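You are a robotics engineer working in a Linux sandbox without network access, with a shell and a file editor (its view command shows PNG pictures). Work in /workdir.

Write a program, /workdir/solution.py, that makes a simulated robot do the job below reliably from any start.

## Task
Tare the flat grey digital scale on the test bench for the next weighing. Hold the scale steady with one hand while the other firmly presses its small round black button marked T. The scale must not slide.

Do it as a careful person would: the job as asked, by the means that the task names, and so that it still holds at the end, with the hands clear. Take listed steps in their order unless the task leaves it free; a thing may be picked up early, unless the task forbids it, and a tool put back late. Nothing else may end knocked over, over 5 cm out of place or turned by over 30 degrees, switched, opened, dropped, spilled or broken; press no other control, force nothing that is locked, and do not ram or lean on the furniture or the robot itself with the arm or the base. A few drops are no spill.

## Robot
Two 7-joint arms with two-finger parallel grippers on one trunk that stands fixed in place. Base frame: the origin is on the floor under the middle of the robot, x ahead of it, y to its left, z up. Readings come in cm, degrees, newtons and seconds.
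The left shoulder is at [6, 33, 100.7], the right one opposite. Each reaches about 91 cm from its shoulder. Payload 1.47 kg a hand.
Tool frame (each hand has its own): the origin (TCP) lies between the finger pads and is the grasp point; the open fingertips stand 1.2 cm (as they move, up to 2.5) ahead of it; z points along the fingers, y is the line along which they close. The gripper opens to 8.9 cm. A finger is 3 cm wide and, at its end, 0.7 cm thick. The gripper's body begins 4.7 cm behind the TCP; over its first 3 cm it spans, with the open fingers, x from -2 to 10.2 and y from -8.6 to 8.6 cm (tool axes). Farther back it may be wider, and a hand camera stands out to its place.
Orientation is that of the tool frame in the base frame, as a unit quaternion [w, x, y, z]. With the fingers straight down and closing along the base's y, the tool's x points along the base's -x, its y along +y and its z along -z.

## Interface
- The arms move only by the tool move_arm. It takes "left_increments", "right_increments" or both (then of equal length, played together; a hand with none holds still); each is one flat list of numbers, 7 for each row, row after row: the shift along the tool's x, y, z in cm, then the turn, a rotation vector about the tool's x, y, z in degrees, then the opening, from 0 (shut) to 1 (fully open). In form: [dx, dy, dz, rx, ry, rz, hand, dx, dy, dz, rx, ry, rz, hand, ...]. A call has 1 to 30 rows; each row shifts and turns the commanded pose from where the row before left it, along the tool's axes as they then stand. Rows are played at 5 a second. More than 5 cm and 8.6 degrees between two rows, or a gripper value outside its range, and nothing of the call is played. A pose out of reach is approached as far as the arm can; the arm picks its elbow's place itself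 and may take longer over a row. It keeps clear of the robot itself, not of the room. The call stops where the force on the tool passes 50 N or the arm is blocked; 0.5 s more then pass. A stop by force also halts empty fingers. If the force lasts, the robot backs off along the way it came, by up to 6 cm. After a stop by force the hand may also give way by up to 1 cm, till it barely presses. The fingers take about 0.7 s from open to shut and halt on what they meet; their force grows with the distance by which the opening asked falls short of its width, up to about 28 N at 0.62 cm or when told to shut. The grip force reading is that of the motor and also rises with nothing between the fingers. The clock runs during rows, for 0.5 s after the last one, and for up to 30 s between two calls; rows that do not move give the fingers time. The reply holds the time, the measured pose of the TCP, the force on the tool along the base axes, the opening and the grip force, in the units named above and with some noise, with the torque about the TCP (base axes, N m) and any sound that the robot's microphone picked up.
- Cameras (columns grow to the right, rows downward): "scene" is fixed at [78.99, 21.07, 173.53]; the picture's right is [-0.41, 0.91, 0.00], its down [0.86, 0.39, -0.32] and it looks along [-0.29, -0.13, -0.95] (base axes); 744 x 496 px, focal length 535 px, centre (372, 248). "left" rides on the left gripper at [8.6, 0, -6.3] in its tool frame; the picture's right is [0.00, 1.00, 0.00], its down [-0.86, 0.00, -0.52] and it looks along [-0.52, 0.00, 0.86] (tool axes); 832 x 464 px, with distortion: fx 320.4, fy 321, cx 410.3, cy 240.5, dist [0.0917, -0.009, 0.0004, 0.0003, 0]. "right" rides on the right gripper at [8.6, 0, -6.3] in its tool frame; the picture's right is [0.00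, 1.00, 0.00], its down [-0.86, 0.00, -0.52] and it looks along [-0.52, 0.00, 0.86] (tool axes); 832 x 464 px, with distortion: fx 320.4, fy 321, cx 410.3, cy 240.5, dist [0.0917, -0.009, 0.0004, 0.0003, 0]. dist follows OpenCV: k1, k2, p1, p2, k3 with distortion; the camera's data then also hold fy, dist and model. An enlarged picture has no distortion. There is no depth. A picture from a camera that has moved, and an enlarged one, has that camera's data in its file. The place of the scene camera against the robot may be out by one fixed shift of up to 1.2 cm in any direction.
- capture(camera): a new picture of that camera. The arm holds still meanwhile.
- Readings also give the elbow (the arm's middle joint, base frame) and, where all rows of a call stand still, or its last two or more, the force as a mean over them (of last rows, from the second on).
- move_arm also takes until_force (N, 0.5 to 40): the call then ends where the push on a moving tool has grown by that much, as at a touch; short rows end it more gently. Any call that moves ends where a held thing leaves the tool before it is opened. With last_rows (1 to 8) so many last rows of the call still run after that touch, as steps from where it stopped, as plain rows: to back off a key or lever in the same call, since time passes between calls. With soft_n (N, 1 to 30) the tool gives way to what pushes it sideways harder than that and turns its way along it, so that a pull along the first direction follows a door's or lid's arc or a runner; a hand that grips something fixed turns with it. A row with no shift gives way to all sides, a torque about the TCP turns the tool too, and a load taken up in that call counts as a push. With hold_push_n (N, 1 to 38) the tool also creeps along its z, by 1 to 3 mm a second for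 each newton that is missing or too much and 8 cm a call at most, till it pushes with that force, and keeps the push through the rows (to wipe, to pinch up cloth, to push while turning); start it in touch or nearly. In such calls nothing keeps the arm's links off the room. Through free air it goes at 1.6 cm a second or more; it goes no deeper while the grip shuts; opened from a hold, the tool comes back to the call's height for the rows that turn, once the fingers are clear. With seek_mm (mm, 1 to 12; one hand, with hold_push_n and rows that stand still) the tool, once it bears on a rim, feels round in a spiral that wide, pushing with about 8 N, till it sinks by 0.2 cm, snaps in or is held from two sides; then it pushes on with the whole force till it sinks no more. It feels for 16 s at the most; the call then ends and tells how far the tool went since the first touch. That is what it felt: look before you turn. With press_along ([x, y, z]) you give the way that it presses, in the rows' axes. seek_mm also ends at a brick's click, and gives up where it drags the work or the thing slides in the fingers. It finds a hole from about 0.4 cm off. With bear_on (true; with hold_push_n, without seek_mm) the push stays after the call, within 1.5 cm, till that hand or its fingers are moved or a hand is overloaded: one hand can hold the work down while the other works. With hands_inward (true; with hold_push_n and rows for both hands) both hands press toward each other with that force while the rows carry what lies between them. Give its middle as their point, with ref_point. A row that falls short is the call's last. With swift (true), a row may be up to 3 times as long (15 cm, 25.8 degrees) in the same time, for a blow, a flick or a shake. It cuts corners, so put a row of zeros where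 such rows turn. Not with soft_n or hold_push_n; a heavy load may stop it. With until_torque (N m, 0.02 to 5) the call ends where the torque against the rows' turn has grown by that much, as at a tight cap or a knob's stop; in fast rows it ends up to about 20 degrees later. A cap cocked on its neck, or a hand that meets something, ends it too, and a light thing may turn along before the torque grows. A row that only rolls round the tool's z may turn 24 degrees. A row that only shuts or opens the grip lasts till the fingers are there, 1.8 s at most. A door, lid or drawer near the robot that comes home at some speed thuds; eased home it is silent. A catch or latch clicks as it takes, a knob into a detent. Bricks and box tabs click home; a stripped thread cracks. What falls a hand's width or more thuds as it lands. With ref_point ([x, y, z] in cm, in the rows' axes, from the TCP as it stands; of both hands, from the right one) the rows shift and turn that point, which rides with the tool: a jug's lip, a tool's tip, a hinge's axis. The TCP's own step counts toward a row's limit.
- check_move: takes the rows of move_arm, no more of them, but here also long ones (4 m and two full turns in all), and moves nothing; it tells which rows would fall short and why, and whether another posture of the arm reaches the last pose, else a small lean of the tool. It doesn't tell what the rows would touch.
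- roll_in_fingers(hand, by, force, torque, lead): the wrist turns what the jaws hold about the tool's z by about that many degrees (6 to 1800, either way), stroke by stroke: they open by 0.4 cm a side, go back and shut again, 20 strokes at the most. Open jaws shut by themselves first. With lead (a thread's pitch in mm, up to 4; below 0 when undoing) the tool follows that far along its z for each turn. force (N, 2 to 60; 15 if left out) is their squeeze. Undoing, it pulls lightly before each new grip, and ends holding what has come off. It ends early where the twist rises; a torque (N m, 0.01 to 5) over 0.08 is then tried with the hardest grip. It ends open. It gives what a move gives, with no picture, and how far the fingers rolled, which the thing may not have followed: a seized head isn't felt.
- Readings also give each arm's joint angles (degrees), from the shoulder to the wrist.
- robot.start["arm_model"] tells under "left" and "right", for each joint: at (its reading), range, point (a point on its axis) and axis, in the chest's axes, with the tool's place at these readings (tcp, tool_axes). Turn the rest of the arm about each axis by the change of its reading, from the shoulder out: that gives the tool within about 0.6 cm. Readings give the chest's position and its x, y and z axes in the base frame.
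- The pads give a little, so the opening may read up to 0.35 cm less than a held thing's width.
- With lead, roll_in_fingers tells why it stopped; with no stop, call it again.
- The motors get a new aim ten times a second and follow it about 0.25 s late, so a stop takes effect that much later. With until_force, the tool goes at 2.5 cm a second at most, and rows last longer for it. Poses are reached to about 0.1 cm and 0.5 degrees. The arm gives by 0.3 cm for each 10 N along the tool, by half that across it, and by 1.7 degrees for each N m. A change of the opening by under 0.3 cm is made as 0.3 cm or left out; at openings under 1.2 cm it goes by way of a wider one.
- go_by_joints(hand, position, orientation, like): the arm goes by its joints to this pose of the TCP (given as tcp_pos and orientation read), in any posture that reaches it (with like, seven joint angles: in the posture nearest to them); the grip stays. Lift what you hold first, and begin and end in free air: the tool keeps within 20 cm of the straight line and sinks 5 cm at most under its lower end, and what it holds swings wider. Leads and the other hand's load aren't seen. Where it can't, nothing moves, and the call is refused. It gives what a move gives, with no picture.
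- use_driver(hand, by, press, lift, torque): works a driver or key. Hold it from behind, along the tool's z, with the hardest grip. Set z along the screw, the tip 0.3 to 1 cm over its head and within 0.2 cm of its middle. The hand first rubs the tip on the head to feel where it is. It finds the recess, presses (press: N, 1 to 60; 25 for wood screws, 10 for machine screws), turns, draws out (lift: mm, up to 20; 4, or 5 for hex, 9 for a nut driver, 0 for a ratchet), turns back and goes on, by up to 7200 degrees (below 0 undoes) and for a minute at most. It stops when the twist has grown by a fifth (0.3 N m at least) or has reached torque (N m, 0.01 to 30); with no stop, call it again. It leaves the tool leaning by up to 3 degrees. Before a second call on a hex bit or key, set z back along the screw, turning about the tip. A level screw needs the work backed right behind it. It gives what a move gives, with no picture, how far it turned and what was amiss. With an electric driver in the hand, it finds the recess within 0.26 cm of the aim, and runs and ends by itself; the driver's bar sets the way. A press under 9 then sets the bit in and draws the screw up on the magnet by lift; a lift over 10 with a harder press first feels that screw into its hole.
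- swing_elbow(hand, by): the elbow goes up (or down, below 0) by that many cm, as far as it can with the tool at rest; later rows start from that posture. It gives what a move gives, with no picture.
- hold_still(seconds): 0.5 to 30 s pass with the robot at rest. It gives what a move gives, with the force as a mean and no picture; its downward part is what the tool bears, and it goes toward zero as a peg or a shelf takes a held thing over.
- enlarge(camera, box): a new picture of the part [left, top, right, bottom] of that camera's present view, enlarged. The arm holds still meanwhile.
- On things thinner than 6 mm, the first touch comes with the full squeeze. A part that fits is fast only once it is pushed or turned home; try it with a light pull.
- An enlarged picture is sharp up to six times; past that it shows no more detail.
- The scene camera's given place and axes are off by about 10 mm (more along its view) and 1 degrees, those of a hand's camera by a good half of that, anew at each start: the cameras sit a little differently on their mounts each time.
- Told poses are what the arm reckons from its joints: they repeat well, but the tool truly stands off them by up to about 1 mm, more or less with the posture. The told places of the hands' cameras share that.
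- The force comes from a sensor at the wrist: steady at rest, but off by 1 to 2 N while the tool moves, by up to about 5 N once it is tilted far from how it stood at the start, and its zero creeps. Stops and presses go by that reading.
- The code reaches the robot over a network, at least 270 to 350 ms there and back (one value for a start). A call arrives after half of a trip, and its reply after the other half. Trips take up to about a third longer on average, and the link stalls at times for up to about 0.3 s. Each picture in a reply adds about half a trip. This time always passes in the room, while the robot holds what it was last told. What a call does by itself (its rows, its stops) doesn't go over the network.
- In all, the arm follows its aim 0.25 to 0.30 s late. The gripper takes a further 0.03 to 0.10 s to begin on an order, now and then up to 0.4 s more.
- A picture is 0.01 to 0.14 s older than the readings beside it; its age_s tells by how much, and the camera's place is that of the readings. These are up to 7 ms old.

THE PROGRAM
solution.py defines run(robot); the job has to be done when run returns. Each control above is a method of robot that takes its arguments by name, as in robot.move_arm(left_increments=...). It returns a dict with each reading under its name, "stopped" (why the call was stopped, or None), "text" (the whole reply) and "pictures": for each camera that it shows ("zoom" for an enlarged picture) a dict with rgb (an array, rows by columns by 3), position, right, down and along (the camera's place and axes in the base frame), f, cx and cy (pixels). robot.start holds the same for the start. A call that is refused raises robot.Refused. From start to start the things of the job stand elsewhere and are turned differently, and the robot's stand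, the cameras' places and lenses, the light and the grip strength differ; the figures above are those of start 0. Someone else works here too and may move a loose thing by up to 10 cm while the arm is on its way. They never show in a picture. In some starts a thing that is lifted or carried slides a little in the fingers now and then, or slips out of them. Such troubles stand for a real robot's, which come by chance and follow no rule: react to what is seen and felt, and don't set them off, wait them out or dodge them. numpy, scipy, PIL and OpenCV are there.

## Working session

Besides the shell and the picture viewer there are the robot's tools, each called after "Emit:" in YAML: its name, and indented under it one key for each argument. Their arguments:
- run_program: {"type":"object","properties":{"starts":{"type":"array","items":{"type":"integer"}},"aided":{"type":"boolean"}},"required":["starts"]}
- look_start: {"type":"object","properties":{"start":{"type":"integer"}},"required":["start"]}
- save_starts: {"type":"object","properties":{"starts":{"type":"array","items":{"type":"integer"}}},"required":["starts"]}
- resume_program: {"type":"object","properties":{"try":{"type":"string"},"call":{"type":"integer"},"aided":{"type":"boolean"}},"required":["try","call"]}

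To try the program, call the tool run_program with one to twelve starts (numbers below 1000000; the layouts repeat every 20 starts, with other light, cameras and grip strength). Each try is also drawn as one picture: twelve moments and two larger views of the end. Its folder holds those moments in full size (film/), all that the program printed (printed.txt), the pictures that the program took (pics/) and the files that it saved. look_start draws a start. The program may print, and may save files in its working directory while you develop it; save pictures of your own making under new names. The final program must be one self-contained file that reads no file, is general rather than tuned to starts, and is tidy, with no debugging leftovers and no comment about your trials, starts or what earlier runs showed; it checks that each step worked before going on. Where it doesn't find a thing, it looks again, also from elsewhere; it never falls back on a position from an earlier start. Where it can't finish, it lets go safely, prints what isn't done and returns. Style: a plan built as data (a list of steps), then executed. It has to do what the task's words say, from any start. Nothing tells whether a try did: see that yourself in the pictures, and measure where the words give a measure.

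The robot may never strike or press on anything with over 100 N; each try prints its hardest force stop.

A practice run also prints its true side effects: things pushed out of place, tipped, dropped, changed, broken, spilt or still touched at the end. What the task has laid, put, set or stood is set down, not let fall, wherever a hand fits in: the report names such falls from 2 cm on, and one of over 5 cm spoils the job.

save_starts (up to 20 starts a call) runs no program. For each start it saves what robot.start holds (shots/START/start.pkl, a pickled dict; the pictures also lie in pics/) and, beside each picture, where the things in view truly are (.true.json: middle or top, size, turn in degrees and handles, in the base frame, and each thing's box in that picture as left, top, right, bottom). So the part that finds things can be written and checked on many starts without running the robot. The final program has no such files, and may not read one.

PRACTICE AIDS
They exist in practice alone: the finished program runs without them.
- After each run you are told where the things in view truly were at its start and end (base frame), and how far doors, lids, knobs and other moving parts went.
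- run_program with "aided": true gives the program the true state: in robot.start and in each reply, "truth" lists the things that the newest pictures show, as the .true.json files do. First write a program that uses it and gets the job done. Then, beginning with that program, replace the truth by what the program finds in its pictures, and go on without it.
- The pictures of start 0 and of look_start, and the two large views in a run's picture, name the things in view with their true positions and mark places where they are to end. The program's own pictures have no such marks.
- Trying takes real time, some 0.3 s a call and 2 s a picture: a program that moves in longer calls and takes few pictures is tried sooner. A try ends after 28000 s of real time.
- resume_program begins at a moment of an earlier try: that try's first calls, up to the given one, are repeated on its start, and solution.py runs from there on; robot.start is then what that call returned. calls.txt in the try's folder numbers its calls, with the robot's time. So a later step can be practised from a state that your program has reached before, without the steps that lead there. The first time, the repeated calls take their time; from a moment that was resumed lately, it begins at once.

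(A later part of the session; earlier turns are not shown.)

```bash
cd /workdir; ls; ls runs; cat dev/main.py; echo ------; cat dev/debug.py
```

```text
dev
pics
runs
shots
solution.py
start0
002_start0
003_start0
004_start2
005_start2
006_start2
007_start12
007_start18
007_start4
007_start7
010_start18
010_start21
010_start29
010_start7
"""Tare the flat digital scale: one hand holds it down, the other presses T.

Only the strip that carries the display and the button does not weigh. The
holding hand bears on that strip, so its push is not stored as the new zero.
Lengths are in cm, forces in N.
"""

from dataclasses import dataclass

import cv2
import numpy as np
from scipy.spatial.transform import Rotation

UP = np.array([0.0, 0.0, 1.0])
HANDS = ("left", "right")

# The scale's top face: origin under the button, x toward the platform, y toward the display.
FACE_MIDDLE, FACE_HALF, FACE_ROUNDING = (8.6, 5.5), (11.0, 8.5), 2.2
DISPLAY_MIDDLE, DISPLAY_HALF = (0.0, 5.5), (1.22, 3.06)
BUTTON_RADIUS, BUTTON_HEIGHT = 0.9, 0.3
HOLD_SPOT, HOLD_TOLERANCE = np.array([0.2, 11.3, 0.0]), 1.5

# Where a scale is searched for, and how well it must match from afar and from close by.
SEARCH_X, SEARCH_Y, SEARCH_Z = (25.0, 110.0), (-65.0, 65.0), (70.0, 102.0)
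GRID = 0.15
FAR_MATCH, CLOSE_MATCH = 0.58, 0.4
# Places for the left fingertip from which to look round; the right one mirrors them.
LOOKOUTS = [(48.0, 14.0, 112.0), (52.0, 30.0, 112.0), (62.0, 14.0, 112.0)]

# The shut fingers in the tool frame: a corner of their end, and the edge that the camera sees.
TIP_CORNER = np.array([1.3, 0.6, 2.5])
TIP_EDGE, TIP_HALF_WIDTH = np.array([1.4, 0.0, 2.5]), 0.68

LOOK_HEIGHT, NEAR_HEIGHT, AIM_HEIGHT = 11.0, 3.2, 2.3
TOUCH_FORCE, HOLD_FORCE, PRESS_FORCE = 3.0, 10.0, 15.0
PUSH_BACK = 0.0
MAX_SLIDE = 0.4
TRIES = 4


class Setback(Exception):
    """A step did not work; the hands let go and the plan begins again."""


class Spoiled(Exception):
    """Something went wrong that another attempt would not put right."""


# ---------------------------------------------------------------- seeing


@dataclass
class Scale:
    """The place of the scale's top face in the base frame."""

    origin: np.ndarray
    yaw: float
    match: float = 0.0

    @property
    def axes(self):
        return Rotation.from_euler("z", self.yaw).as_matrix()

    def to_base(self, points):
        return self.origin + np.asarray(points) @ self.axes.T

    def shift_from(self, other):
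        """The largest level shift of the button or the hold spot."""
        spots = [np.zeros(3), HOLD_SPOT]
        return np.linalg.norm((self.to_base(spots) - other.to_base(spots))[:, :2], axis=1).max()


class View:
    """A picture, as log brightness, with its camera."""

    def __init__(self, picture):
        self.position = np.array(picture["position"], float)
        self.axes = np.array([picture["right"], picture["down"], picture["along"]], float)
        self.focal = np.array([picture["f"], picture.get("fy", picture["f"])], float)
        self.centre = np.array([picture["cx"], picture["cy"]], float) - 0.5
        self.dist = picture.get("dist", np.zeros(5))
        grey = np.asarray(picture["rgb"], np.float32).mean(axis=2)
        self.shade = np.log(cv2.GaussianBlur(grey, (0, 0), 0.7) + 20.0)

    def pixels(self, points):
        """Column and row of each point; far outside the picture for those behind the camera."""
        local = (points - self.position) @ self.axes.T
        ahead = local[..., 2] > 1.0
        x, y = (np.where(ahead, local[..., i], 9.0) / np.where(ahead, local[..., 2], 1.0) for i in (0, 1))
        x, y = np.clip(x, -2, 2), np.clip(y, -2, 2)
        k1, k2, p1, p2, k3 = self.dist
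        r2 = x * x + y * y
        gain = 1 + r2 * (k1 + r2 * (k2 + r2 * k3))
        bent = (x * gain + 2 * p1 * x * y + p2 * (r2 + 2 * x * x),
                y * gain + 2 * p2 * x * y + p1 * (r2 + 2 * y * y))
        return np.stack(bent, axis=-1) * self.focal + self.centre

    def sample(self, points):
        """The shade at a two-dimensional array of points; NaN outside the picture."""
        return cv2.remap(self.shade, self.pixels(points).astype(np.float32), None,
                         cv2.INTER_LINEAR, borderValue=np.nan)

    def align_to_fingertip(self, tcp, tool):
        """Take out the camera's mounting error, so that the shut fingertip shows where it is."""
        edge = tcp + tool @ TIP_EDGE
        depth = (edge - self.position) @ self.axes[2]
        expected = self.pixels(edge)
        half = int(round(TIP_HALF_WIDTH * self.focal[0] / depth))
        margin, reach = 12, 70
        shape = np.ones((margin + 28, 2 * (half + margin)), np.float32)
        shape[margin:, margin:-margin] = 0
        anchor = np.array([half + margin, margin]) - 0.5
        left, top = np.round(expected - anchor).astype(int) - reach
        window = self.shade[top:top + shape.shape[0] + 2 * reach, left:left + shape.shape[1] + 2 * reach]
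        _, likeness, _, found = cv2.minMaxLoc(cv2.matchTemplate(window, shape, cv2.TM_CCOEFF_NORMED))
        if likeness < 0.8:
            return False
        seen = np.array([left, top]) + found + anchor
        self.position -= (seen - expected) / self.focal * depth @ self.axes[:2]
        return True


def straight_edges(middle, half, rounding, count):
    """Points and outward normals along the straight parts of a rectangle on the face."""
    points, normals = [], []
    for across, along in ((0, 1), (1, 0)):
        for side in (-1, 1):
            for t in np.linspace(-1, 1, count):
                point, normal = np.array([*middle, 0.0]), np.zeros(3)
                point[across] += side * half[across]
                point[along] += t * (half[along] - rounding)
                normal[across] = side
                points.append(point)
                normals.append(normal)
    return np.array(points), np.array(normals)


def face_edges():
    """Points, normals and part numbers of the outline (0), the display (1) and the button (2)."""
    turn = np.linspace(0, 2 * np.pi, 32, endpoint=False)
    ring = np.stack([np.cos(turn), np.sin(turn), 0 * turn], axis=1)
    parts = [straight_edges(FACE_MIDDLE, FACE_HALF, FACE_ROUNDING, 14),
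             straight_edges(DISPLAY_MIDDLE, DISPLAY_HALF, 0.25, 9),
             (ring * BUTTON_RADIUS + UP * BUTTON_HEIGHT / 2, ring)]
    points, normals = (np.concatenate(column) for column in zip(*parts))
    return points, normals, np.repeat(np.arange(3), [len(part[0]) for part in parts])


EDGE_POINTS, EDGE_NORMALS, EDGE_PARTS = face_edges()


def dark_discs(plan, count=5):
    """Cells of a plan view that are darker than a ring all round them, the best first."""
    known = np.isfinite(plan)
    plan = np.where(known, plan, 0).astype(np.float32)
    unmarked = cv2.morphologyEx(plan, cv2.MORPH_OPEN, np.ones((5, 5), np.uint8))
    core = cv2.GaussianBlur(unmarked, (0, 0), 0.35 / GRID)
    turn = np.linspace(0, 2 * np.pi, 12, endpoint=False)
    offsets = np.round(np.stack([np.cos(turn), np.sin(turn)], axis=1) * 1.6 * BUTTON_RADIUS / GRID)
    ring = np.min([np.roll(plan, offset, axis=(0, 1)) for offset in offsets.astype(int)], axis=0)
    contrast = cv2.GaussianBlur(np.where(known, np.maximum(ring - core, 0), 0), (0, 0), 0.25 / GRID)
    peaks = np.argwhere((contrast > 0.08) & (contrast == cv2.dilate(contrast, np.ones((11, 11)))))
    return peaks[np.argsort(-contrast[tuple(peaks.T)])[:count]]


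def rough_poses(view, height):
    """For each dark disc, the pose of a scale with its button there that suits the edges best."""
    x, y = np.meshgrid(np.arange(*SEARCH_X, GRID), np.arange(*SEARCH_Y, GRID), indexing="ij")
    ground = np.stack([x, y, np.full_like(x, height)], axis=-1)
    plan = view.sample(ground)
    slope_x, slope_y = np.gradient(cv2.GaussianBlur(plan, (0, 0), 0.25 / GRID), GRID)
    slope = np.nan_to_num(slope_x + 1j * slope_y)
    # Squaring doubles the angle, so an edge counts the same whichever side is the darker.
    edge = slope ** 2 / (np.abs(slope) ** 2 + 0.08 ** 2)
    sides = EDGE_PARTS < 2
    points, normals = (v[sides, 0] + 1j * v[sides, 1] for v in (EDGE_POINTS, EDGE_NORMALS))
    yaws, sizes = np.radians(np.arange(-180, 180, 2.0)), np.exp(np.arange(-0.2, 0.21, 0.025))
    turns = np.exp(1j * yaws)[:, None, None]
    spread = turns * sizes[:, None] * points / GRID
    steps = np.round([spread.real, spread.imag]).astype(int)
    for cell in dark_discs(plan):
        rows, columns = (np.clip(cell[i] + steps[i], 0, edge.shape[i] - 1) for i in (0, 1))
        score = (edge[rows, columns] * np.conj(turns * normals) ** 2).real.mean(axis=2)
        best_yaw, best_size = np.unravel_index(score.argmax(), score.shape)
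        if score.max() > 0.25:
            origin = view.position + (ground[tuple(cell)] - view.position) / sizes[best_size]
            yield Scale(origin, yaws[best_yaw])


def fit_edges(view, scale):
    """Settle a rough pose on the picture's edges."""
    for reach in (0.7, 0.5, 0.4, 0.3, 0.3):
        points, normals = scale.to_base(EDGE_POINTS), EDGE_NORMALS @ scale.axes.T
        across = np.linspace(-reach, reach, 25)
        profile = view.sample(points[:, None] + across[:, None] * normals[:, None])
        slope = np.nan_to_num(np.gradient(profile, across, axis=1))
        slope = np.where(EDGE_PARTS[:, None] == 2, slope, np.abs(slope))
        peak = slope.argmax(axis=1)
        clear = (slope.max(axis=1) > 0.15) & (peak > 0) & (peak < len(across) - 1)
        miss = across[peak]
        sight, lever = points - view.position, points - scale.origin
        effect = np.column_stack([normals[:, :2], -(normals * sight).sum(axis=1) / sight[:, 2],
                                  np.cross(lever, normals)[:, 2]])
        step = np.zeros(4)
        for _ in range(4):
            weight = clear / np.hypot(1, (miss - effect @ step) / (reach / 4))
            step = np.linalg.lstsq(effect * weight[:, None], miss * weight, rcond=1e-4)[0]
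        scale = Scale(scale.origin + step[:3], scale.yaw + step[3])
    return Scale(scale.origin, scale.yaw, rate(view, scale))


def rate(view, scale):
    """From 0 to 1: how far the outline, the display, the button and a plain platform all show."""
    points, normals = scale.to_base(EDGE_POINTS), EDGE_NORMALS @ scale.axes.T
    steps = np.array([-0.22, 0.22])[:, None, None]
    across, along = (np.diff(view.sample(points + steps * way), axis=0)[0]
                     for way in (normals, np.cross(UP, normals)))
    across = np.where(EDGE_PARTS == 2, across - 0.1, np.abs(across))
    shown = across > 2 * np.abs(along) + 0.025
    x, y = np.meshgrid(np.arange(2.0, 16.0, 0.5), np.arange(-2.0, 13.0, 0.5))
    platform = view.sample(scale.to_base(np.stack([x, y, 0 * x], axis=-1)))
    plain = np.abs(platform - cv2.blur(np.nan_to_num(platform), (5, 5))) < 0.05
    shares = [shown[EDGE_PARTS == part].mean() for part in range(3)] + [plain.mean()]
    return float(np.prod(shares) ** (1 / 3))


def find_scale(view, low, high, least_match):
    """The scale with its top between two heights, or None. Its apparent size gives the height."""
    farthest, nearest = view.position[2] - low, max(view.position[2] - high, 3.0)
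    depths = np.geomspace(nearest, farthest, 2 + int(np.log(farthest / nearest) / 0.2))
    fits = [fit_edges(view, rough) for depth in depths
            for rough in rough_poses(view, view.position[2] - depth)]
    return best_of(fit for fit in fits if fit.match >= least_match and low < fit.origin[2] < high)


def best_of(fits):
    return max((fit for fit in fits if fit), key=lambda fit: fit.match, default=None)


def reads_zero(view, scale):
    """Whether the display holds just a nought, one tall ring, and the unit."""
    depth, width = (half - 0.15 for half in DISPLAY_HALF)
    x, y = np.meshgrid(np.arange(depth, -depth, -0.03), np.arange(width, -width, -0.03), indexing="ij")
    shade = view.sample(scale.to_base(np.stack([x, y, 0 * x], axis=-1) + [*DISPLAY_MIDDLE, 0]))
    if not np.isfinite(shade).all():
        return False
    shade = cv2.GaussianBlur(shade, (0, 0), 1.0)
    ink = (shade < (np.median(shade) + np.percentile(shade, 2)) / 2).astype(np.uint8)
    contours, tree = cv2.findContours(ink, cv2.RETR_CCOMP, cv2.CHAIN_APPROX_SIMPLE)
    boxes = {i: cv2.boundingRect(c) for i, c in enumerate(contours) if cv2.contourArea(c) > 25}
    glyphs = sorted((i for i in boxes if tree[0][i][3] < 0), key=lambda i: boxes[i][0])
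    if len(glyphs) != 2:
        return False
    holes = [boxes[i] for i in boxes if tree[0][i][3] == glyphs[0]]
    _, _, digit_width, digit_height = boxes[glyphs[0]]
    return len(holes) == 1 and holes[0][3] > 0.55 * digit_height and digit_width < digit_height


# ---------------------------------------------------------------- moving


def lowest_corner(tool):
    """From the TCP to the corner of the shut fingers that a leaning hand touches with."""
    return tool @ (TIP_CORNER * [-np.sign(tool[2, 0]), -np.sign(tool[2, 1]), 1])


def rows_between(start, goal, count):
    """Rows that take the shut hand straight from one pose to another."""
    tool, rows = start[1], []
    shift = (goal[0] - start[0]) / count
    turn = Rotation.from_matrix(tool.T @ goal[1]).as_rotvec() / count
    for _ in range(count):
        rows.append([*(tool.T @ shift), *np.degrees(turn), 0.0])
        tool = tool @ Rotation.from_rotvec(turn).as_matrix()
    return np.array(rows)


def gap(start, goal):
    """The distance and the angle in degrees between two poses."""
    return np.linalg.norm(goal[0] - start[0]), np.degrees(Rotation.from_matrix(start[1].T @ goal[1]).magnitude())


class Arms:
    """Both arms, with their newest readings."""

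    def __init__(self, robot):
        self.robot = robot
        self.readings = robot.start
        self.home = {hand: self.pose(hand) for hand in HANDS}
        self.shoulders = {hand: np.add(robot.start["chest position"], robot.start["arm_model"][hand]["point"][0])
                          for hand in HANDS}

    def pose(self, hand):
        w, x, y, z = self.readings[f"{hand}_orientation"]
        return np.array(self.readings[f"{hand}_tcp_pos"], float), Rotation.from_quat([x, y, z, w]).as_matrix()

    def fingertip(self, hand):
        tcp, tool = self.pose(hand)
        return tcp + lowest_corner(tool)

    def push(self, hand):
        return self.readings[f"{hand}_force"][2]

    def pose_at(self, hand, point):
        """A pose with the fingertip at a point: leaning clear of the other hand, and more when far out."""
        side = 1 if hand == "left" else -1
        x, y, _ = point - self.shoulders[hand]
        bearing = np.degrees(np.arctan2(y, x))
        heading = np.radians(-side * max(-side * bearing, 35.0))
        tilt = np.radians(np.interp(np.hypot(x, y), [72.0, 84.0], [20.0, 36.0]))
        lean = Rotation.from_rotvec(tilt * np.array([np.sin(heading), -np.cos(heading), 0.0]))
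        # This turn about the fingers keeps the last wrist joint away from its stop.
        swivel = Rotation.from_euler("z", side * max(side * bearing + 40.0, -10.0), degrees=True)
        tool = (lean * swivel).as_matrix() @ np.diag([-1.0, 1.0, -1.0])
        return point - lowest_corner(tool), tool

    def travel(self, goals, step, **options):
        """Play straight paths to the poses; tell why they were cut short, if they were."""
        gaps = [gap(self.pose(hand), goal) for hand, goal in goals.items()]
        count = 1 + int(max(max(distance / step, angle / 6.0) for distance, angle in gaps))
        rows = {hand: rows_between(self.pose(hand), goal, count) for hand, goal in goals.items()}
        for first in range(0, count, 30):
            part = {f"{hand}_increments": rows[hand][first:first + 30].ravel().tolist() for hand in rows}
            self.readings = self.robot.move_arm(**part, **options)
            if self.readings["stopped"]:
                break
        return self.readings["stopped"]

    def reach(self, points, step=2.5):
        """Bring fingertips to points through free air."""
        goals = {hand: self.pose_at(hand, point) for hand, point in points.items()}
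        for _ in range(3):
            stopped = self.travel(goals, step)
            if stopped:
                raise Setback(stopped)
            if all(np.linalg.norm(self.fingertip(hand) - point) < 0.3 for hand, point in points.items()):
                return
        raise Setback("a hand did not reach its place")

    def shift(self, hand, by, step, **options):
        tcp, tool = self.pose(hand)
        return self.travel({hand: (tcp + by, tool)}, step, **options)

    def bear_down(self, hand, force, rows, **options):
        """Push straight down with a steady force."""
        tool = self.pose(hand)[1]
        way = -UP - PUSH_BACK * (tool[:, 2] - tool[2, 2] * UP)
        self.readings = self.robot.move_arm(**{f"{hand}_increments": [0.0] * (7 * rows)}, hold_push_n=force,
                                            press_along=(tool.T @ way / np.linalg.norm(way)).tolist(), **options)
        if self.readings["stopped"]:
            raise Setback(self.readings["stopped"])

    def view(self, camera):
        return View(self.robot.capture(camera=camera)["pictures"][camera])


# ---------------------------------------------------------------- the job


class Job:
    """The steps of the plan. Each checks its own result and raises if that is wrong."""

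    def __init__(self, robot):
        self.arms = Arms(robot)
        self.holder, self.presser = HANDS
        self.scale = None
        self.touched_height = None
        self.resting = None

    def over_spots(self, height):
        return {self.holder: self.scale.to_base(HOLD_SPOT) + height * UP,
                self.presser: self.scale.origin + height * UP}

    def sightings(self, doubt):
        """The scale as each hand's camera sees it from close by, with that view."""
        height = self.scale.origin[2]
        for hand in (self.presser, self.holder):
            view, (tcp, tool) = self.arms.view(hand), self.arms.pose(hand)
            if not view.align_to_fingertip(tcp, tool):
                continue
            scale = find_scale(view, height - doubt, height + doubt, CLOSE_MATCH)
            if scale is None:
                continue
            if self.touched_height is not None:
                # The fingertip cannot show an error along the line of sight to it; the touch does.
                sight = tcp + tool @ TIP_EDGE - view.position
                error = sight * (self.touched_height - scale.origin[2]) / sight[2]
                scale.origin, view.position = scale.origin + error, view.position + error
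            yield scale, view

    def look_closely(self, doubt=2.5):
        """Update the scale's place and tell by how much it changed."""
        for scale, _ in self.sightings(doubt):
            before, self.scale = self.scale, scale
            return scale.shift_from(before)
        raise Setback("the hand cameras do not show the scale")

    def find(self):
        self.touched_height = None
        for lookout in [None] + LOOKOUTS:
            if lookout:
                self.arms.reach({"left": np.array(lookout), "right": np.array(lookout) * [1, -1, 1]})
            found = best_of(find_scale(self.arms.view(camera), *SEARCH_Z, FAR_MATCH) for camera in ("scene", *HANDS))
            if found:
                self.scale = found
                return
        raise Setback("no camera shows the scale")

    def approach(self):
        """Come down in two stages, and go back up if the scale is not where it was."""
        for _ in range(TRIES):
            spot_is_left = self.scale.axes[1, 1] > 0
            self.holder, self.presser = HANDS if spot_is_left else HANDS[::-1]
            self.arms.reach(self.over_spots(LOOK_HEIGHT))
            if self.look_closely(doubt=7.0) > 4.0:
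                continue
            self.arms.reach(self.over_spots(NEAR_HEIGHT), step=1.5)
            if self.look_closely() < 1.0:
                return
            self.let_go()
        raise Setback("the scale does not stay in one place")

    def touch(self):
        way = self.scale.to_base(HOLD_SPOT) - self.arms.fingertip(self.holder)
        self.arms.shift(self.holder, way + 2.0 * UP, step=1.0)
        if not self.arms.shift(self.holder, -4.0 * UP, step=0.2, until_force=TOUCH_FORCE):
            raise Setback("the holding hand met nothing")
        self.touched_height = self.arms.fingertip(self.holder)[2]
        self.look_closely()
        if np.linalg.norm(self.arms.fingertip(self.holder) - self.scale.to_base(HOLD_SPOT)) > HOLD_TOLERANCE:
            raise Setback("the holding hand is not on the strip beside the display")
        self.resting = self.scale, self.arms.fingertip(self.presser)

    def hold(self):
        self.arms.bear_down(self.holder, HOLD_FORCE, rows=8, bear_on=True)
        self.check_hold()
        if abs(self.arms.fingertip(self.holder)[2] - self.touched_height) > 0.4:
            raise Setback("the holding hand sank after its first touch")

    def check_hold(self):
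        if self.arms.push(self.holder) < 0.6 * HOLD_FORCE:
            raise Setback("the scale is not held down")

    def aim(self):
        for _ in range(TRIES):
            self.arms.reach({self.presser: self.scale.origin + AIM_HEIGHT * UP}, step=1.0)
            if self.look_closely() < 0.35:
                break
        if self.scale.shift_from(self.resting[0]) > HOLD_TOLERANCE:
            raise Setback("the scale is no longer where it was taken hold of")

    def press(self):
        self.arms.reach({self.presser: self.scale.origin + (BUTTON_HEIGHT + 0.5) * UP}, step=0.5)
        self.check_hold()
        self.arms.bear_down(self.presser, PRESS_FORCE, rows=12)
        self.check_hold()
        if "click" not in str(self.arms.readings.get("heard")):
            raise Setback("the button did not click")
        if self.arms.push(self.presser) < 0.7 * PRESS_FORCE:
            raise Setback("the press was not firm")

    def let_go(self):
        """Lift the fingers straight up, the holding hand last."""
        for hand in (self.presser, self.holder):
            height = self.arms.fingertip(hand)[2] - self.scale.origin[2] if self.scale else np.inf
            if height < NEAR_HEIGHT - 0.5:
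                self.arms.shift(hand, (NEAR_HEIGHT + 0.8 - height) * UP, step=0.6)

    def verify(self):
        before, viewpoint = self.resting
        if max(self.arms.push(hand) for hand in HANDS) > TOUCH_FORCE:
            raise Setback("a hand still bears on something")
        self.arms.reach({self.presser: viewpoint})
        for scale, view in self.sightings(doubt=2.5):
            if reads_zero(view, scale):
                if scale.shift_from(before) > MAX_SLIDE:
                    raise Spoiled(f"it is tared, but lies {scale.shift_from(before):.1f} cm from where it was")
                return
        raise Setback("the display does not show zero")

    def withdraw(self):
        self.let_go()
        raised = {hand: (self.arms.pose(hand)[0] + 6.0 * UP, self.arms.pose(hand)[1]) for hand in HANDS}
        for goals in (raised, self.arms.home):
            self.arms.travel(goals, step=2.5)


PLAN = [
    ("find the scale", Job.find),
    ("bring both hands over it", Job.approach),
    ("rest one hand beside the display", Job.touch),
    ("hold the scale down", Job.hold),
    ("aim the other hand at the T button", Job.aim),
    ("press the button firmly", Job.press),
    ("let go", Job.let_go),
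    ("check the display and the scale's place", Job.verify),
]


def run(robot):
    job = Job(robot)
    for _ in range(TRIES):
        for number, (name, step) in enumerate(PLAN):
            try:
                step(job)
            except (Setback, Spoiled, robot.Refused) as trouble:
                print(f"Could not {name}: {trouble}")
                left, final = PLAN[number:], isinstance(trouble, Spoiled)
                break
        else:
            left, final = [], True
        if final:
            break
        job.let_go()
    job.withdraw()
    print("Not done: " + "; ".join(name for name, _ in left) if left else "The scale is tared and shows 0 g.")
------


_look=Job.look_closely
def _l(self,doubt=2.5):
    r=_look(self,doubt); print('   look',np.round(self.scale.origin,2),round(np.degrees(self.scale.yaw),1),'m%.2f'%self.scale.match,'shift %.2f'%r); return r
Job.look_closely=_l
def _wrap(name,f):
    def g(job):
        f(job); r=job.arms.readings
        print(name[:12],r['clock'],'| L',np.round(job.arms.fingertip('left'),2),r['left_force'],r['left_joint angles'][6],'| R',np.round(job.arms.fingertip('right'),2),r['right_force'],r['right_joint angles'][6],r.get('heard') or '')
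    return g
PLAN=[(n,_wrap(n,f)) for n,f in PLAN]
```

```bash
cd /workdir; ls -R runs/010_start7 | head -60; cat runs/010_start7/printed.txt; cat runs/010_start7/calls.txt
```

```text
runs/010_start7:
calls.txt
film
film.png
pics
printed.txt
solution.py

runs/010_start7/film:
00_0s.png
01_0s.png
02_0s.png
03_7s.png
04_12s.png
05_20s.png
06_20s.png
07_27s.png
08_33s.png
09_39s.png
10_39s.png
11_39s.png

runs/010_start7/pics:
000_left.json
000_left.png
000_right.json
000_right.png
000_scene.json
000_scene.png
001_scene.json
001_scene.png
002_left.json
002_left.png
003_right.json
003_right.png
006_right.json
006_right.png
008_right.json
008_right.png
012_right.json
012_right.png
016_right.json
016_right.png
024_right.json
024_right.png
find the sca 0.0 | L [ 38.08   8.27 107.1 ] [0.0, 0.0, 0.0] -141.4 | R [ 44.84 -25.57 111.12] [0.0, 0.0, 0.0] -140.8 
   look [64.69 -8.46 89.92] -0.3 m0.83 shift 1.49
   look [64.8  -8.47 89.95] -0.9 m0.72 shift 0.22
bring both h 10.1 | L [64.91  2.87 93.12] [0.4, 0.3, 0.1] -148.5 | R [64.66 -8.53 93.14] [-0.5, 0.0, 0.4] -117.8 
   look [65.18 -8.51 89.71] -0.8 m0.68 shift 0.38
rest one han 16.2 | L [65.2   2.75 89.71] [0.3, 0.4, 0.7] -149.3 | R [64.66 -8.53 93.13] [-0.5, 0.1, 0.3] -117.8 
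hold the sca 19.7 | L [65.26  2.73 89.7 ] [-3.0, 1.5, 10.0] -149.6 | R [64.64 -8.53 93.15] [-0.4, 0.2, 0.5] -117.8 
   look [65.11 -8.51 89.71] -0.9 m0.63 shift 0.07
aim the othe 21.1 | L [65.26  2.73 89.7 ] [-3.1, 1.6, 10.1] -149.6 | R [65.1  -8.52 92.  ] [-0.4, 0.4, 0.0] -117.4 
press the bu 27.1 | L [65.27  2.74 89.7 ] [-2.1, 1.3, 9.5] -149.6 | R [65.19 -8.53 89.64] [-4.6, -3.6, 15.2] -115.7 click
let go 31.8 | L [65.17  2.8  92.84] [0.3, 0.2, -0.3] -148.4 | R [65.21 -8.43 92.73] [-0.6, 0.1, 0.6] -116.8 
check the di 33.0 | L [65.16  2.79 92.81] [0.4, 0.3, -0.4] -148.4 | R [64.65 -8.57 93.17] [-0.3, -0.1, 0.2] -116.8 
The scale is tared and shows 0 g.
1 0.3 s capture
2 1.2 s capture
3 2.6 s capture
4 6.8 s move_arm
5 7.3 s capture
6 10.1 s move_arm
7 10.5 s capture
8 12.4 s move_arm
9 16.2 s move_arm
10 16.7 s capture
11 19.7 s move_arm
12 21.1 s move_arm
13 21.6 s capture
14 23.8 s move_arm
15 27.1 s move_arm
16 29.5 s move_arm
17 31.8 s move_arm
18 33.0 s move_arm
19 33.4 s capture
20 35.5 s move_arm
21 39.1 s move_arm
```

View /workdir/runs/010_start7/film.png

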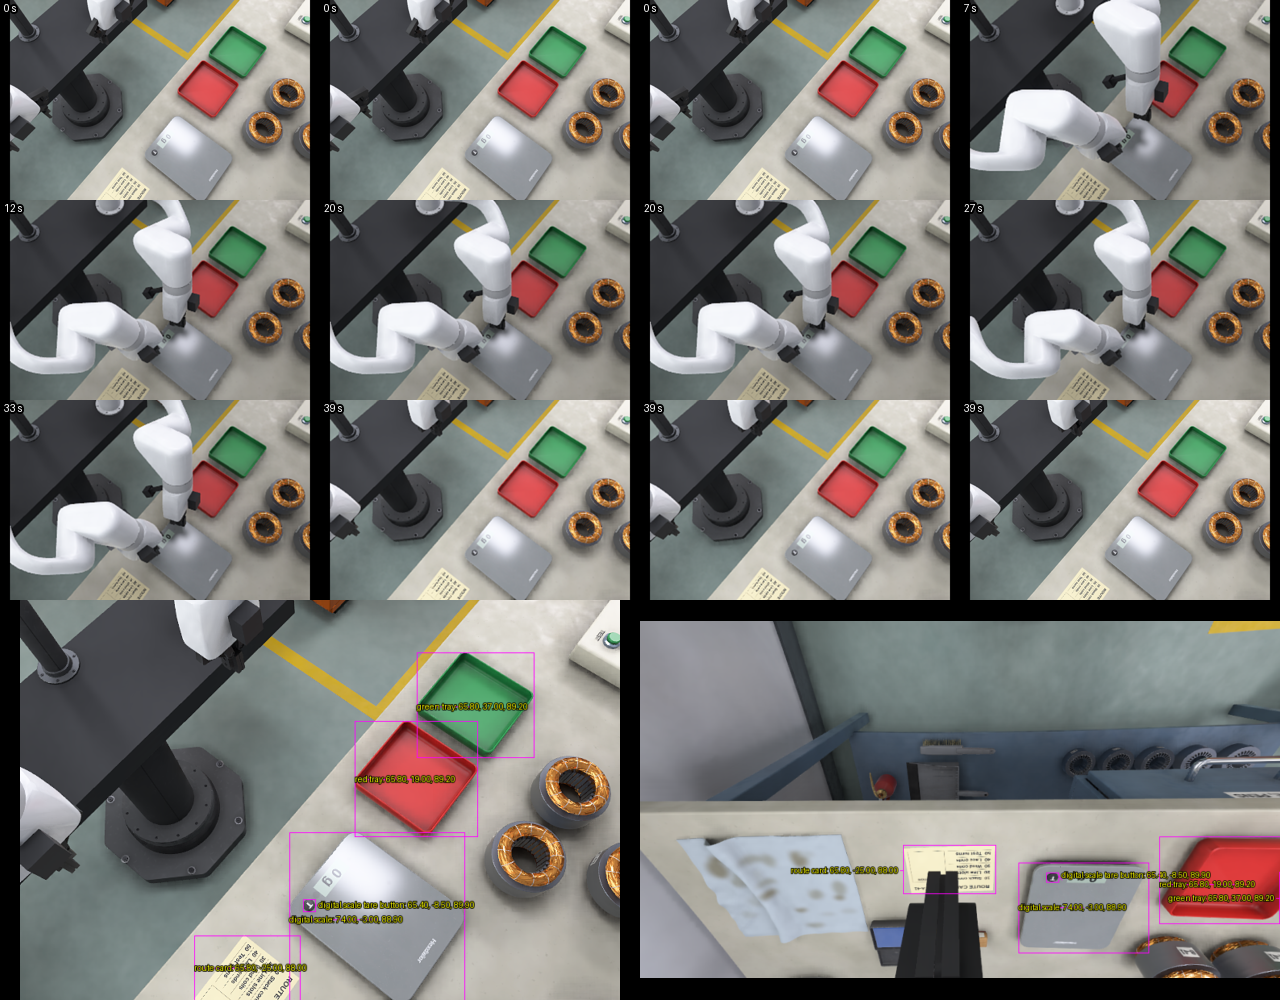

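View /workdir/runs/010_start7/pics/024_right.png

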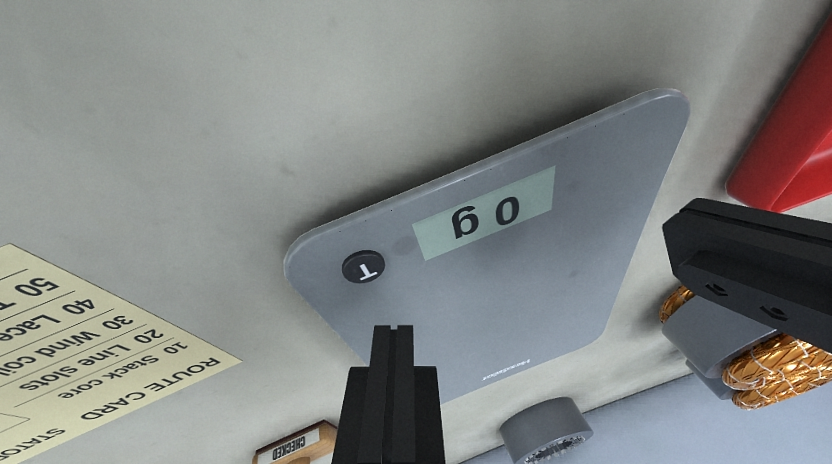

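```bash
cd /workdir; sed 's/^PUSH_BACK = 0.0/PUSH_BACK = 0.7/' dev/main.py > /tmp/m.py; cat /tmp/m.py dev/debug.py > solution.py; grep -n PUSH_BACK solution.py
```

```text
36:PUSH_BACK = 0.7
347:        way = -UP - PUSH_BACK * (tool[:, 2] - tool[2, 2] * UP)
```

Emit:
run_program:
  starts: [7,18,21,3]

```text
start 7: the program ran to its end; ended at 39 s after 21 calls; force stops 0; side effects: none; picture: runs/011_start7/film.png
truly, at the start (base frame, cm): digital scale middle [74.0, -3.0, 88.9], turned -90.0 degrees; digital scale tare button middle [65.4, -8.5, 89.9], slid to -0.0 (shut 0.0, open 0.2); route card middle [65.8, -25.0, 88.0], turned -88.0 degrees; red tray middle [65.8, 19.0, 89.2], turned -90.0 degrees; green tray middle [65.8, 37.0, 89.2], turned -90.0 degrees
truly, at the end (base frame, cm): digital scale middle [74.0, -3.0, 88.9], turned -90.0 degrees; digital scale tare button middle [65.4, -8.5, 89.9], slid to -0.0 (shut 0.0, open 0.2); route card middle [65.8, -25.0, 88.0], turned -88.0 degrees; red tray middle [65.8, 19.0, 89.2], turned -90.0 degrees; green tray middle [65.8, 37.0, 89.2], turned -90.0 degrees
truly, parts that move: digital scale tare button slides from 0 (shut) to 2 (open) mm: -0 at the start, -0 to 2 on the way, -0 at the end; right bench drawer slides from 0 (shut) to 350 (open) mm: 0 at the start, 0 to 0 on the way, 0 at the end
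find the sca 0.0 | L [ 38.08   8.27 107.1 ] [0.0, 0.0, 0.0] -141.4 | R [ 44.84 -25.57 111.12] [0.0, 0.0, 0.0] -140.8 
   look [64.7  -8.45 89.9 ] -0.4 m0.87 shift 1.43
   look [64.75 -8.44 89.9 ] -0.7 m0.69 shift 0.10
bring both h 10.3 | L [64.99  2.82 93.17] [0.2, 0.1, 0.2] -147.9 | R [64.78 -8.46 93.08] [-0.5, 0.2, 0.2] -117.6 
   look [65.15 -8.51 89.72] -0.9 m0.67 shift 0.45
rest one han 16.4 | L [65.15  2.87 89.72] [0.3, 0.3, 0.6] -148.7 | R [64.81 -8.49 93.13] [-0.3, 0.1, 0.4] -117.6 
hold the sca 19.9 | L [65.15  2.89 89.71] [0.4, 0.1, 10.7] -149.0 | R [64.79 -8.49 93.14] [-0.2, -0.2, 0.4] -117.6 
   look [65.14 -8.48 89.72] -0.8 m0.65 shift 0.03
aim the othe 21.3 | L [65.15  2.89 89.71] [0.7, 0.2, 10.6] -149.0 | R [65.11 -8.53 91.99] [-0.5, 0.2, 0.3] -117.2 
press the bu 27.3 | L [65.14  2.89 89.71] [1.0, -0.1, 10.4] -149.0 | R [65.07 -8.57 89.64] [2.3, 0.2, 14.1] -115.3 click
let go 31.9 | L [64.99  3.01 92.85] [0.4, 0.3, 0.0] -147.6 | R [64.84 -8.73 92.66] [-0.3, 0.3, 0.7] -116.6 
check the di 33.0 | L [64.98  3.   92.8 ] [0.4, 0.3, -0.1] -147.6 | R [64.79 -8.52 93.09] [-0.3, -0.2, 0.1] -116.8 
The scale is tared and shows 0 g.

start 18: the program ran to its end; ended at 40 s after 22 calls; force stops 0; side effects: none; picture: runs/011_start18/film.png
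truly, at the start (base frame, cm): digital scale middle [79.0, 12.0, 88.9], turned -90.0 degrees; digital scale tare button middle [70.4, 6.5, 89.9], slid to -0.0 (shut 0.0, open 0.2); red tray middle [70.8, 34.0, 89.2], turned -90.0 degrees; route card middle [70.8, -10.0, 88.0], turned -88.0 degrees
truly, at the end (base frame, cm): digital scale middle [79.0, 12.0, 88.9], turned -90.0 degrees; digital scale tare button middle [70.4, 6.5, 89.9], slid to -0.0 (shut 0.0, open 0.2); red tray middle [70.8, 34.0, 89.2], turned -90.0 degrees; route card middle [70.8, -10.0, 88.0], turned -88.0 degrees
truly, parts that move: digital scale tare button slides from 0 (shut) to 2 (open) mm: -0 at the start, -0 to 2 on the way, -0 at the end; right bench drawer slides from 0 (shut) to 350 (open) mm: 0 at the start, 0 to 0 on the way, 0 at the end
find the sca 0.0 | L [ 41.7   20.07 112.05] [0.0, 0.0, 0.0] -138.9 | R [ 36.81 -13.35 111.88] [0.0, 0.0, 0.0] -140.4 
   look [71.26  6.51 89.04] -0.1 m0.91 shift 1.15
   look [71.35  6.69 89.05] -0.4 m0.65 shift 0.23
bring both h 10.5 | L [71.53 17.87 92.26] [0.2, -0.3, 0.0] -123.5 | R [71.29  6.58 92.13] [0.2, 1.2, 0.3] -151.7 
   look [70.29  6.57 89.7 ] -0.3 m0.63 shift 1.09
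rest one han 15.3 | L [71.61 17.94 89.7 ] [0.0, 0.1, 0.8] -122.5 | R [71.29  6.55 92.13] [0.2, 1.3, 0.2] -151.7 
hold the sca 18.8 | L [71.64 17.93 89.69] [1.3, -1.2, 9.4] -122.3 | R [71.28  6.55 92.15] [0.2, 1.2, 0.2] -151.7 
   look [70.27  6.54 89.7 ] -0.4 m0.59 shift 0.03
aim the othe 20.0 | L [71.64 17.93 89.69] [1.2, -1.0, 9.6] -122.3 | R [70.27  6.54 92.  ] [0.1, 1.1, 0.1] -151.1 
press the bu 25.9 | L [71.64 17.93 89.69] [2.1, -1.2, 9.4] -122.3 | R [70.16  6.43 89.75] [3.4, 3.1, 14.1] -152.7 click
let go 30.5 | L [71.5  18.14 92.83] [0.1, -0.2, -0.4] -123.0 | R [69.76  6.24 91.98] [-0.1, 0.8, -0.1] -150.8 
check the di 31.8 | L [71.48 18.12 92.81] [0.0, -0.5, -0.4] -123.0 | R [71.3   6.52 92.18] [-0.1, 0.9, 0.2] -150.6 
The scale is tared and shows 0 g.

start 21: the program ran to its end; ended at 42 s after 22 calls; force stops 0; side effects: none; picture: runs/011_start21/film.png
truly, at the start (base frame, cm): digital scale middle [74.0, 12.0, 88.9], turned -90.0 degrees; digital scale tare button middle [65.4, 6.5, 89.9], slid to -0.0 (shut 0.0, open 0.2); route card middle [65.8, -10.0, 88.0], turned -88.0 degrees; red tray middle [65.8, 34.0, 89.2], turned -90.0 degrees
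truly, at the end (base frame, cm): digital scale middle [74.0, 12.0, 88.9], turned -90.0 degrees; digital scale tare button middle [65.4, 6.5, 89.9], slid to -0.0 (shut 0.0, open 0.2); route card middle [65.8, -10.0, 88.0], turned -88.0 degrees; red tray middle [65.8, 34.0, 89.2], turned -90.0 degrees
truly, parts that move: digital scale tare button slides from 0 (shut) to 2 (open) mm: -0 at the start, -0 to 2 on the way, -0 at the end; right bench drawer slides from 0 (shut) to 350 (open) mm: 0 at the start, 0 to 0 on the way, 0 at the end
find the sca 0.0 | L [ 34.01  19.43 108.55] [0.0, 0.0, 0.0] -140.2 | R [ 37.75  -9.99 109.7 ] [0.0, 0.0, 0.0] -140.6 
   look [66.09  6.5  89.11] 0.0 m0.90 shift 0.59
   look [66.1   6.5  89.15] -0.3 m0.60 shift 0.07
bring both h 11.3 | L [66.27 17.76 92.21] [-0.3, 0.4, -0.4] -162.6 | R [66.15  6.47 92.29] [0.1, -0.2, -0.2] -148.1 
   look [65.27  6.36 89.73] -0.2 m0.54 shift 0.86
rest one han 16.8 | L [66.32 17.83 89.73] [-0.2, 0.7, 0.1] -165.2 | R [66.14  6.48 92.29] [0.1, -0.2, 0.1] -148.0 
hold the sca 20.3 | L [66.37 17.82 89.71] [-0.6, -0.3, 10.4] -165.9 | R [66.12  6.47 92.31] [0.0, -0.1, 0.2] -148.0 
   look [65.3   6.36 89.73] -0.1 m0.55 shift 0.03
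aim the othe 21.4 | L [66.37 17.82 89.71] [-0.6, -0.3, 10.1] -165.9 | R [65.28  6.34 92.06] [0.0, 0.0, 0.0] -147.8 
press the bu 27.3 | L [66.37 17.82 89.71] [-0.3, -0.5, 10.0] -165.9 | R [65.18  6.24 89.67] [2.2, 0.7, 14.4] -148.8 click
let go 32.7 | L [66.23 17.89 92.78] [-0.3, 0.6, -0.3] -162.4 | R [64.91  6.12 92.09] [0.2, 0.0, 0.1] -147.3 
check the di 33.8 | L [66.22 17.88 92.77] [0.1, 0.3, -0.5] -162.4 | R [66.17  6.47 92.3 ] [0.2, -0.1, -0.1] -147.0 
The scale is tared and shows 0 g.

start 3: the program ran to its end; ended at 36 s after 21 calls; force stops 0; side effects: none; picture: runs/011_start3/film.png
truly, at the start (base frame, cm): digital scale middle [69.0, 12.0, 88.9], turned -90.0 degrees; digital scale tare button middle [60.4, 6.5, 89.9], slid to -0.0 (shut 0.0, open 0.2); route card middle [60.8, -10.0, 88.0], turned -88.0 degrees; red tray middle [60.8, 34.0, 89.2], turned -90.0 degrees
truly, at the end (base frame, cm): digital scale middle [69.0, 12.0, 88.9], turned -90.0 degrees; digital scale tare button middle [60.4, 6.5, 89.9], slid to -0.0 (shut 0.0, open 0.2); route card middle [60.8, -10.0, 88.0], turned -88.0 degrees; red tray middle [60.8, 34.0, 89.2], turned -90.0 degrees
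truly, parts that move: digital scale tare button slides from 0 (shut) to 2 (open) mm: -0 at the start, -0 to 2 on the way, -0 at the end; right bench drawer slides from 0 (shut) to 350 (open) mm: 0 at the start, 0 to 0 on the way, 0 at the end
find the sca 0.0 | L [ 32.51  21.84 113.99] [0.0, 0.0, 0.0] -136.4 | R [ 38.2   -8.47 109.38] [0.0, 0.0, 0.0] -141.6 
   look [60.58  6.48 89.5 ] -0.3 m0.72 shift 2.43
   look [60.59  6.52 89.44] -0.6 m0.59 shift 0.07
bring both h 9.2 | L [60.77 17.76 92.73] [0.6, -0.3, -0.2] -164.3 | R [60.53  6.39 92.66] [0.3, 0.7, -0.1] -142.0 
   look [60.19  6.47 89.68] -0.7 m0.57 shift 0.40
rest one han 14.5 | L [60.97 17.84 89.68] [0.4, 0.0, -0.1] -168.1 | R [60.5   6.42 92.69] [0.3, 0.6, -0.1] -142.0 
hold the sca 17.8 | L [60.97 17.85 89.67] [0.3, 0.0, 9.7] -168.5 | R [60.48  6.42 92.71] [0.2, 0.5, 0.1] -142.0 
   look [60.15  6.53 89.68] -0.7 m0.58 shift 0.07
aim the othe 19.0 | L [60.97 17.85 89.67] [0.7, 0.1, 9.2] -168.5 | R [60.12  6.52 91.98] [0.1, 0.6, 0.0] -142.0 
press the bu 24.8 | L [60.96 17.85 89.67] [1.1, -0.1, 9.2] -168.5 | R [60.13  6.33 89.71] [0.1, -0.5, 15.7] -142.6 click
let go 29.3 | L [60.83 17.97 93.01] [0.3, 0.0, -0.5] -163.1 | R [59.85  6.24 92.16] [0.3, 0.6, 0.1] -141.7 
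check the di 30.4 | L [60.83 17.96 92.98] [0.4, -0.1, -0.4] -163.1 | R [60.54  6.34 92.7 ] [0.2, 0.3, -0.1] -141.8 
The scale is tared and shows 0 g.
```

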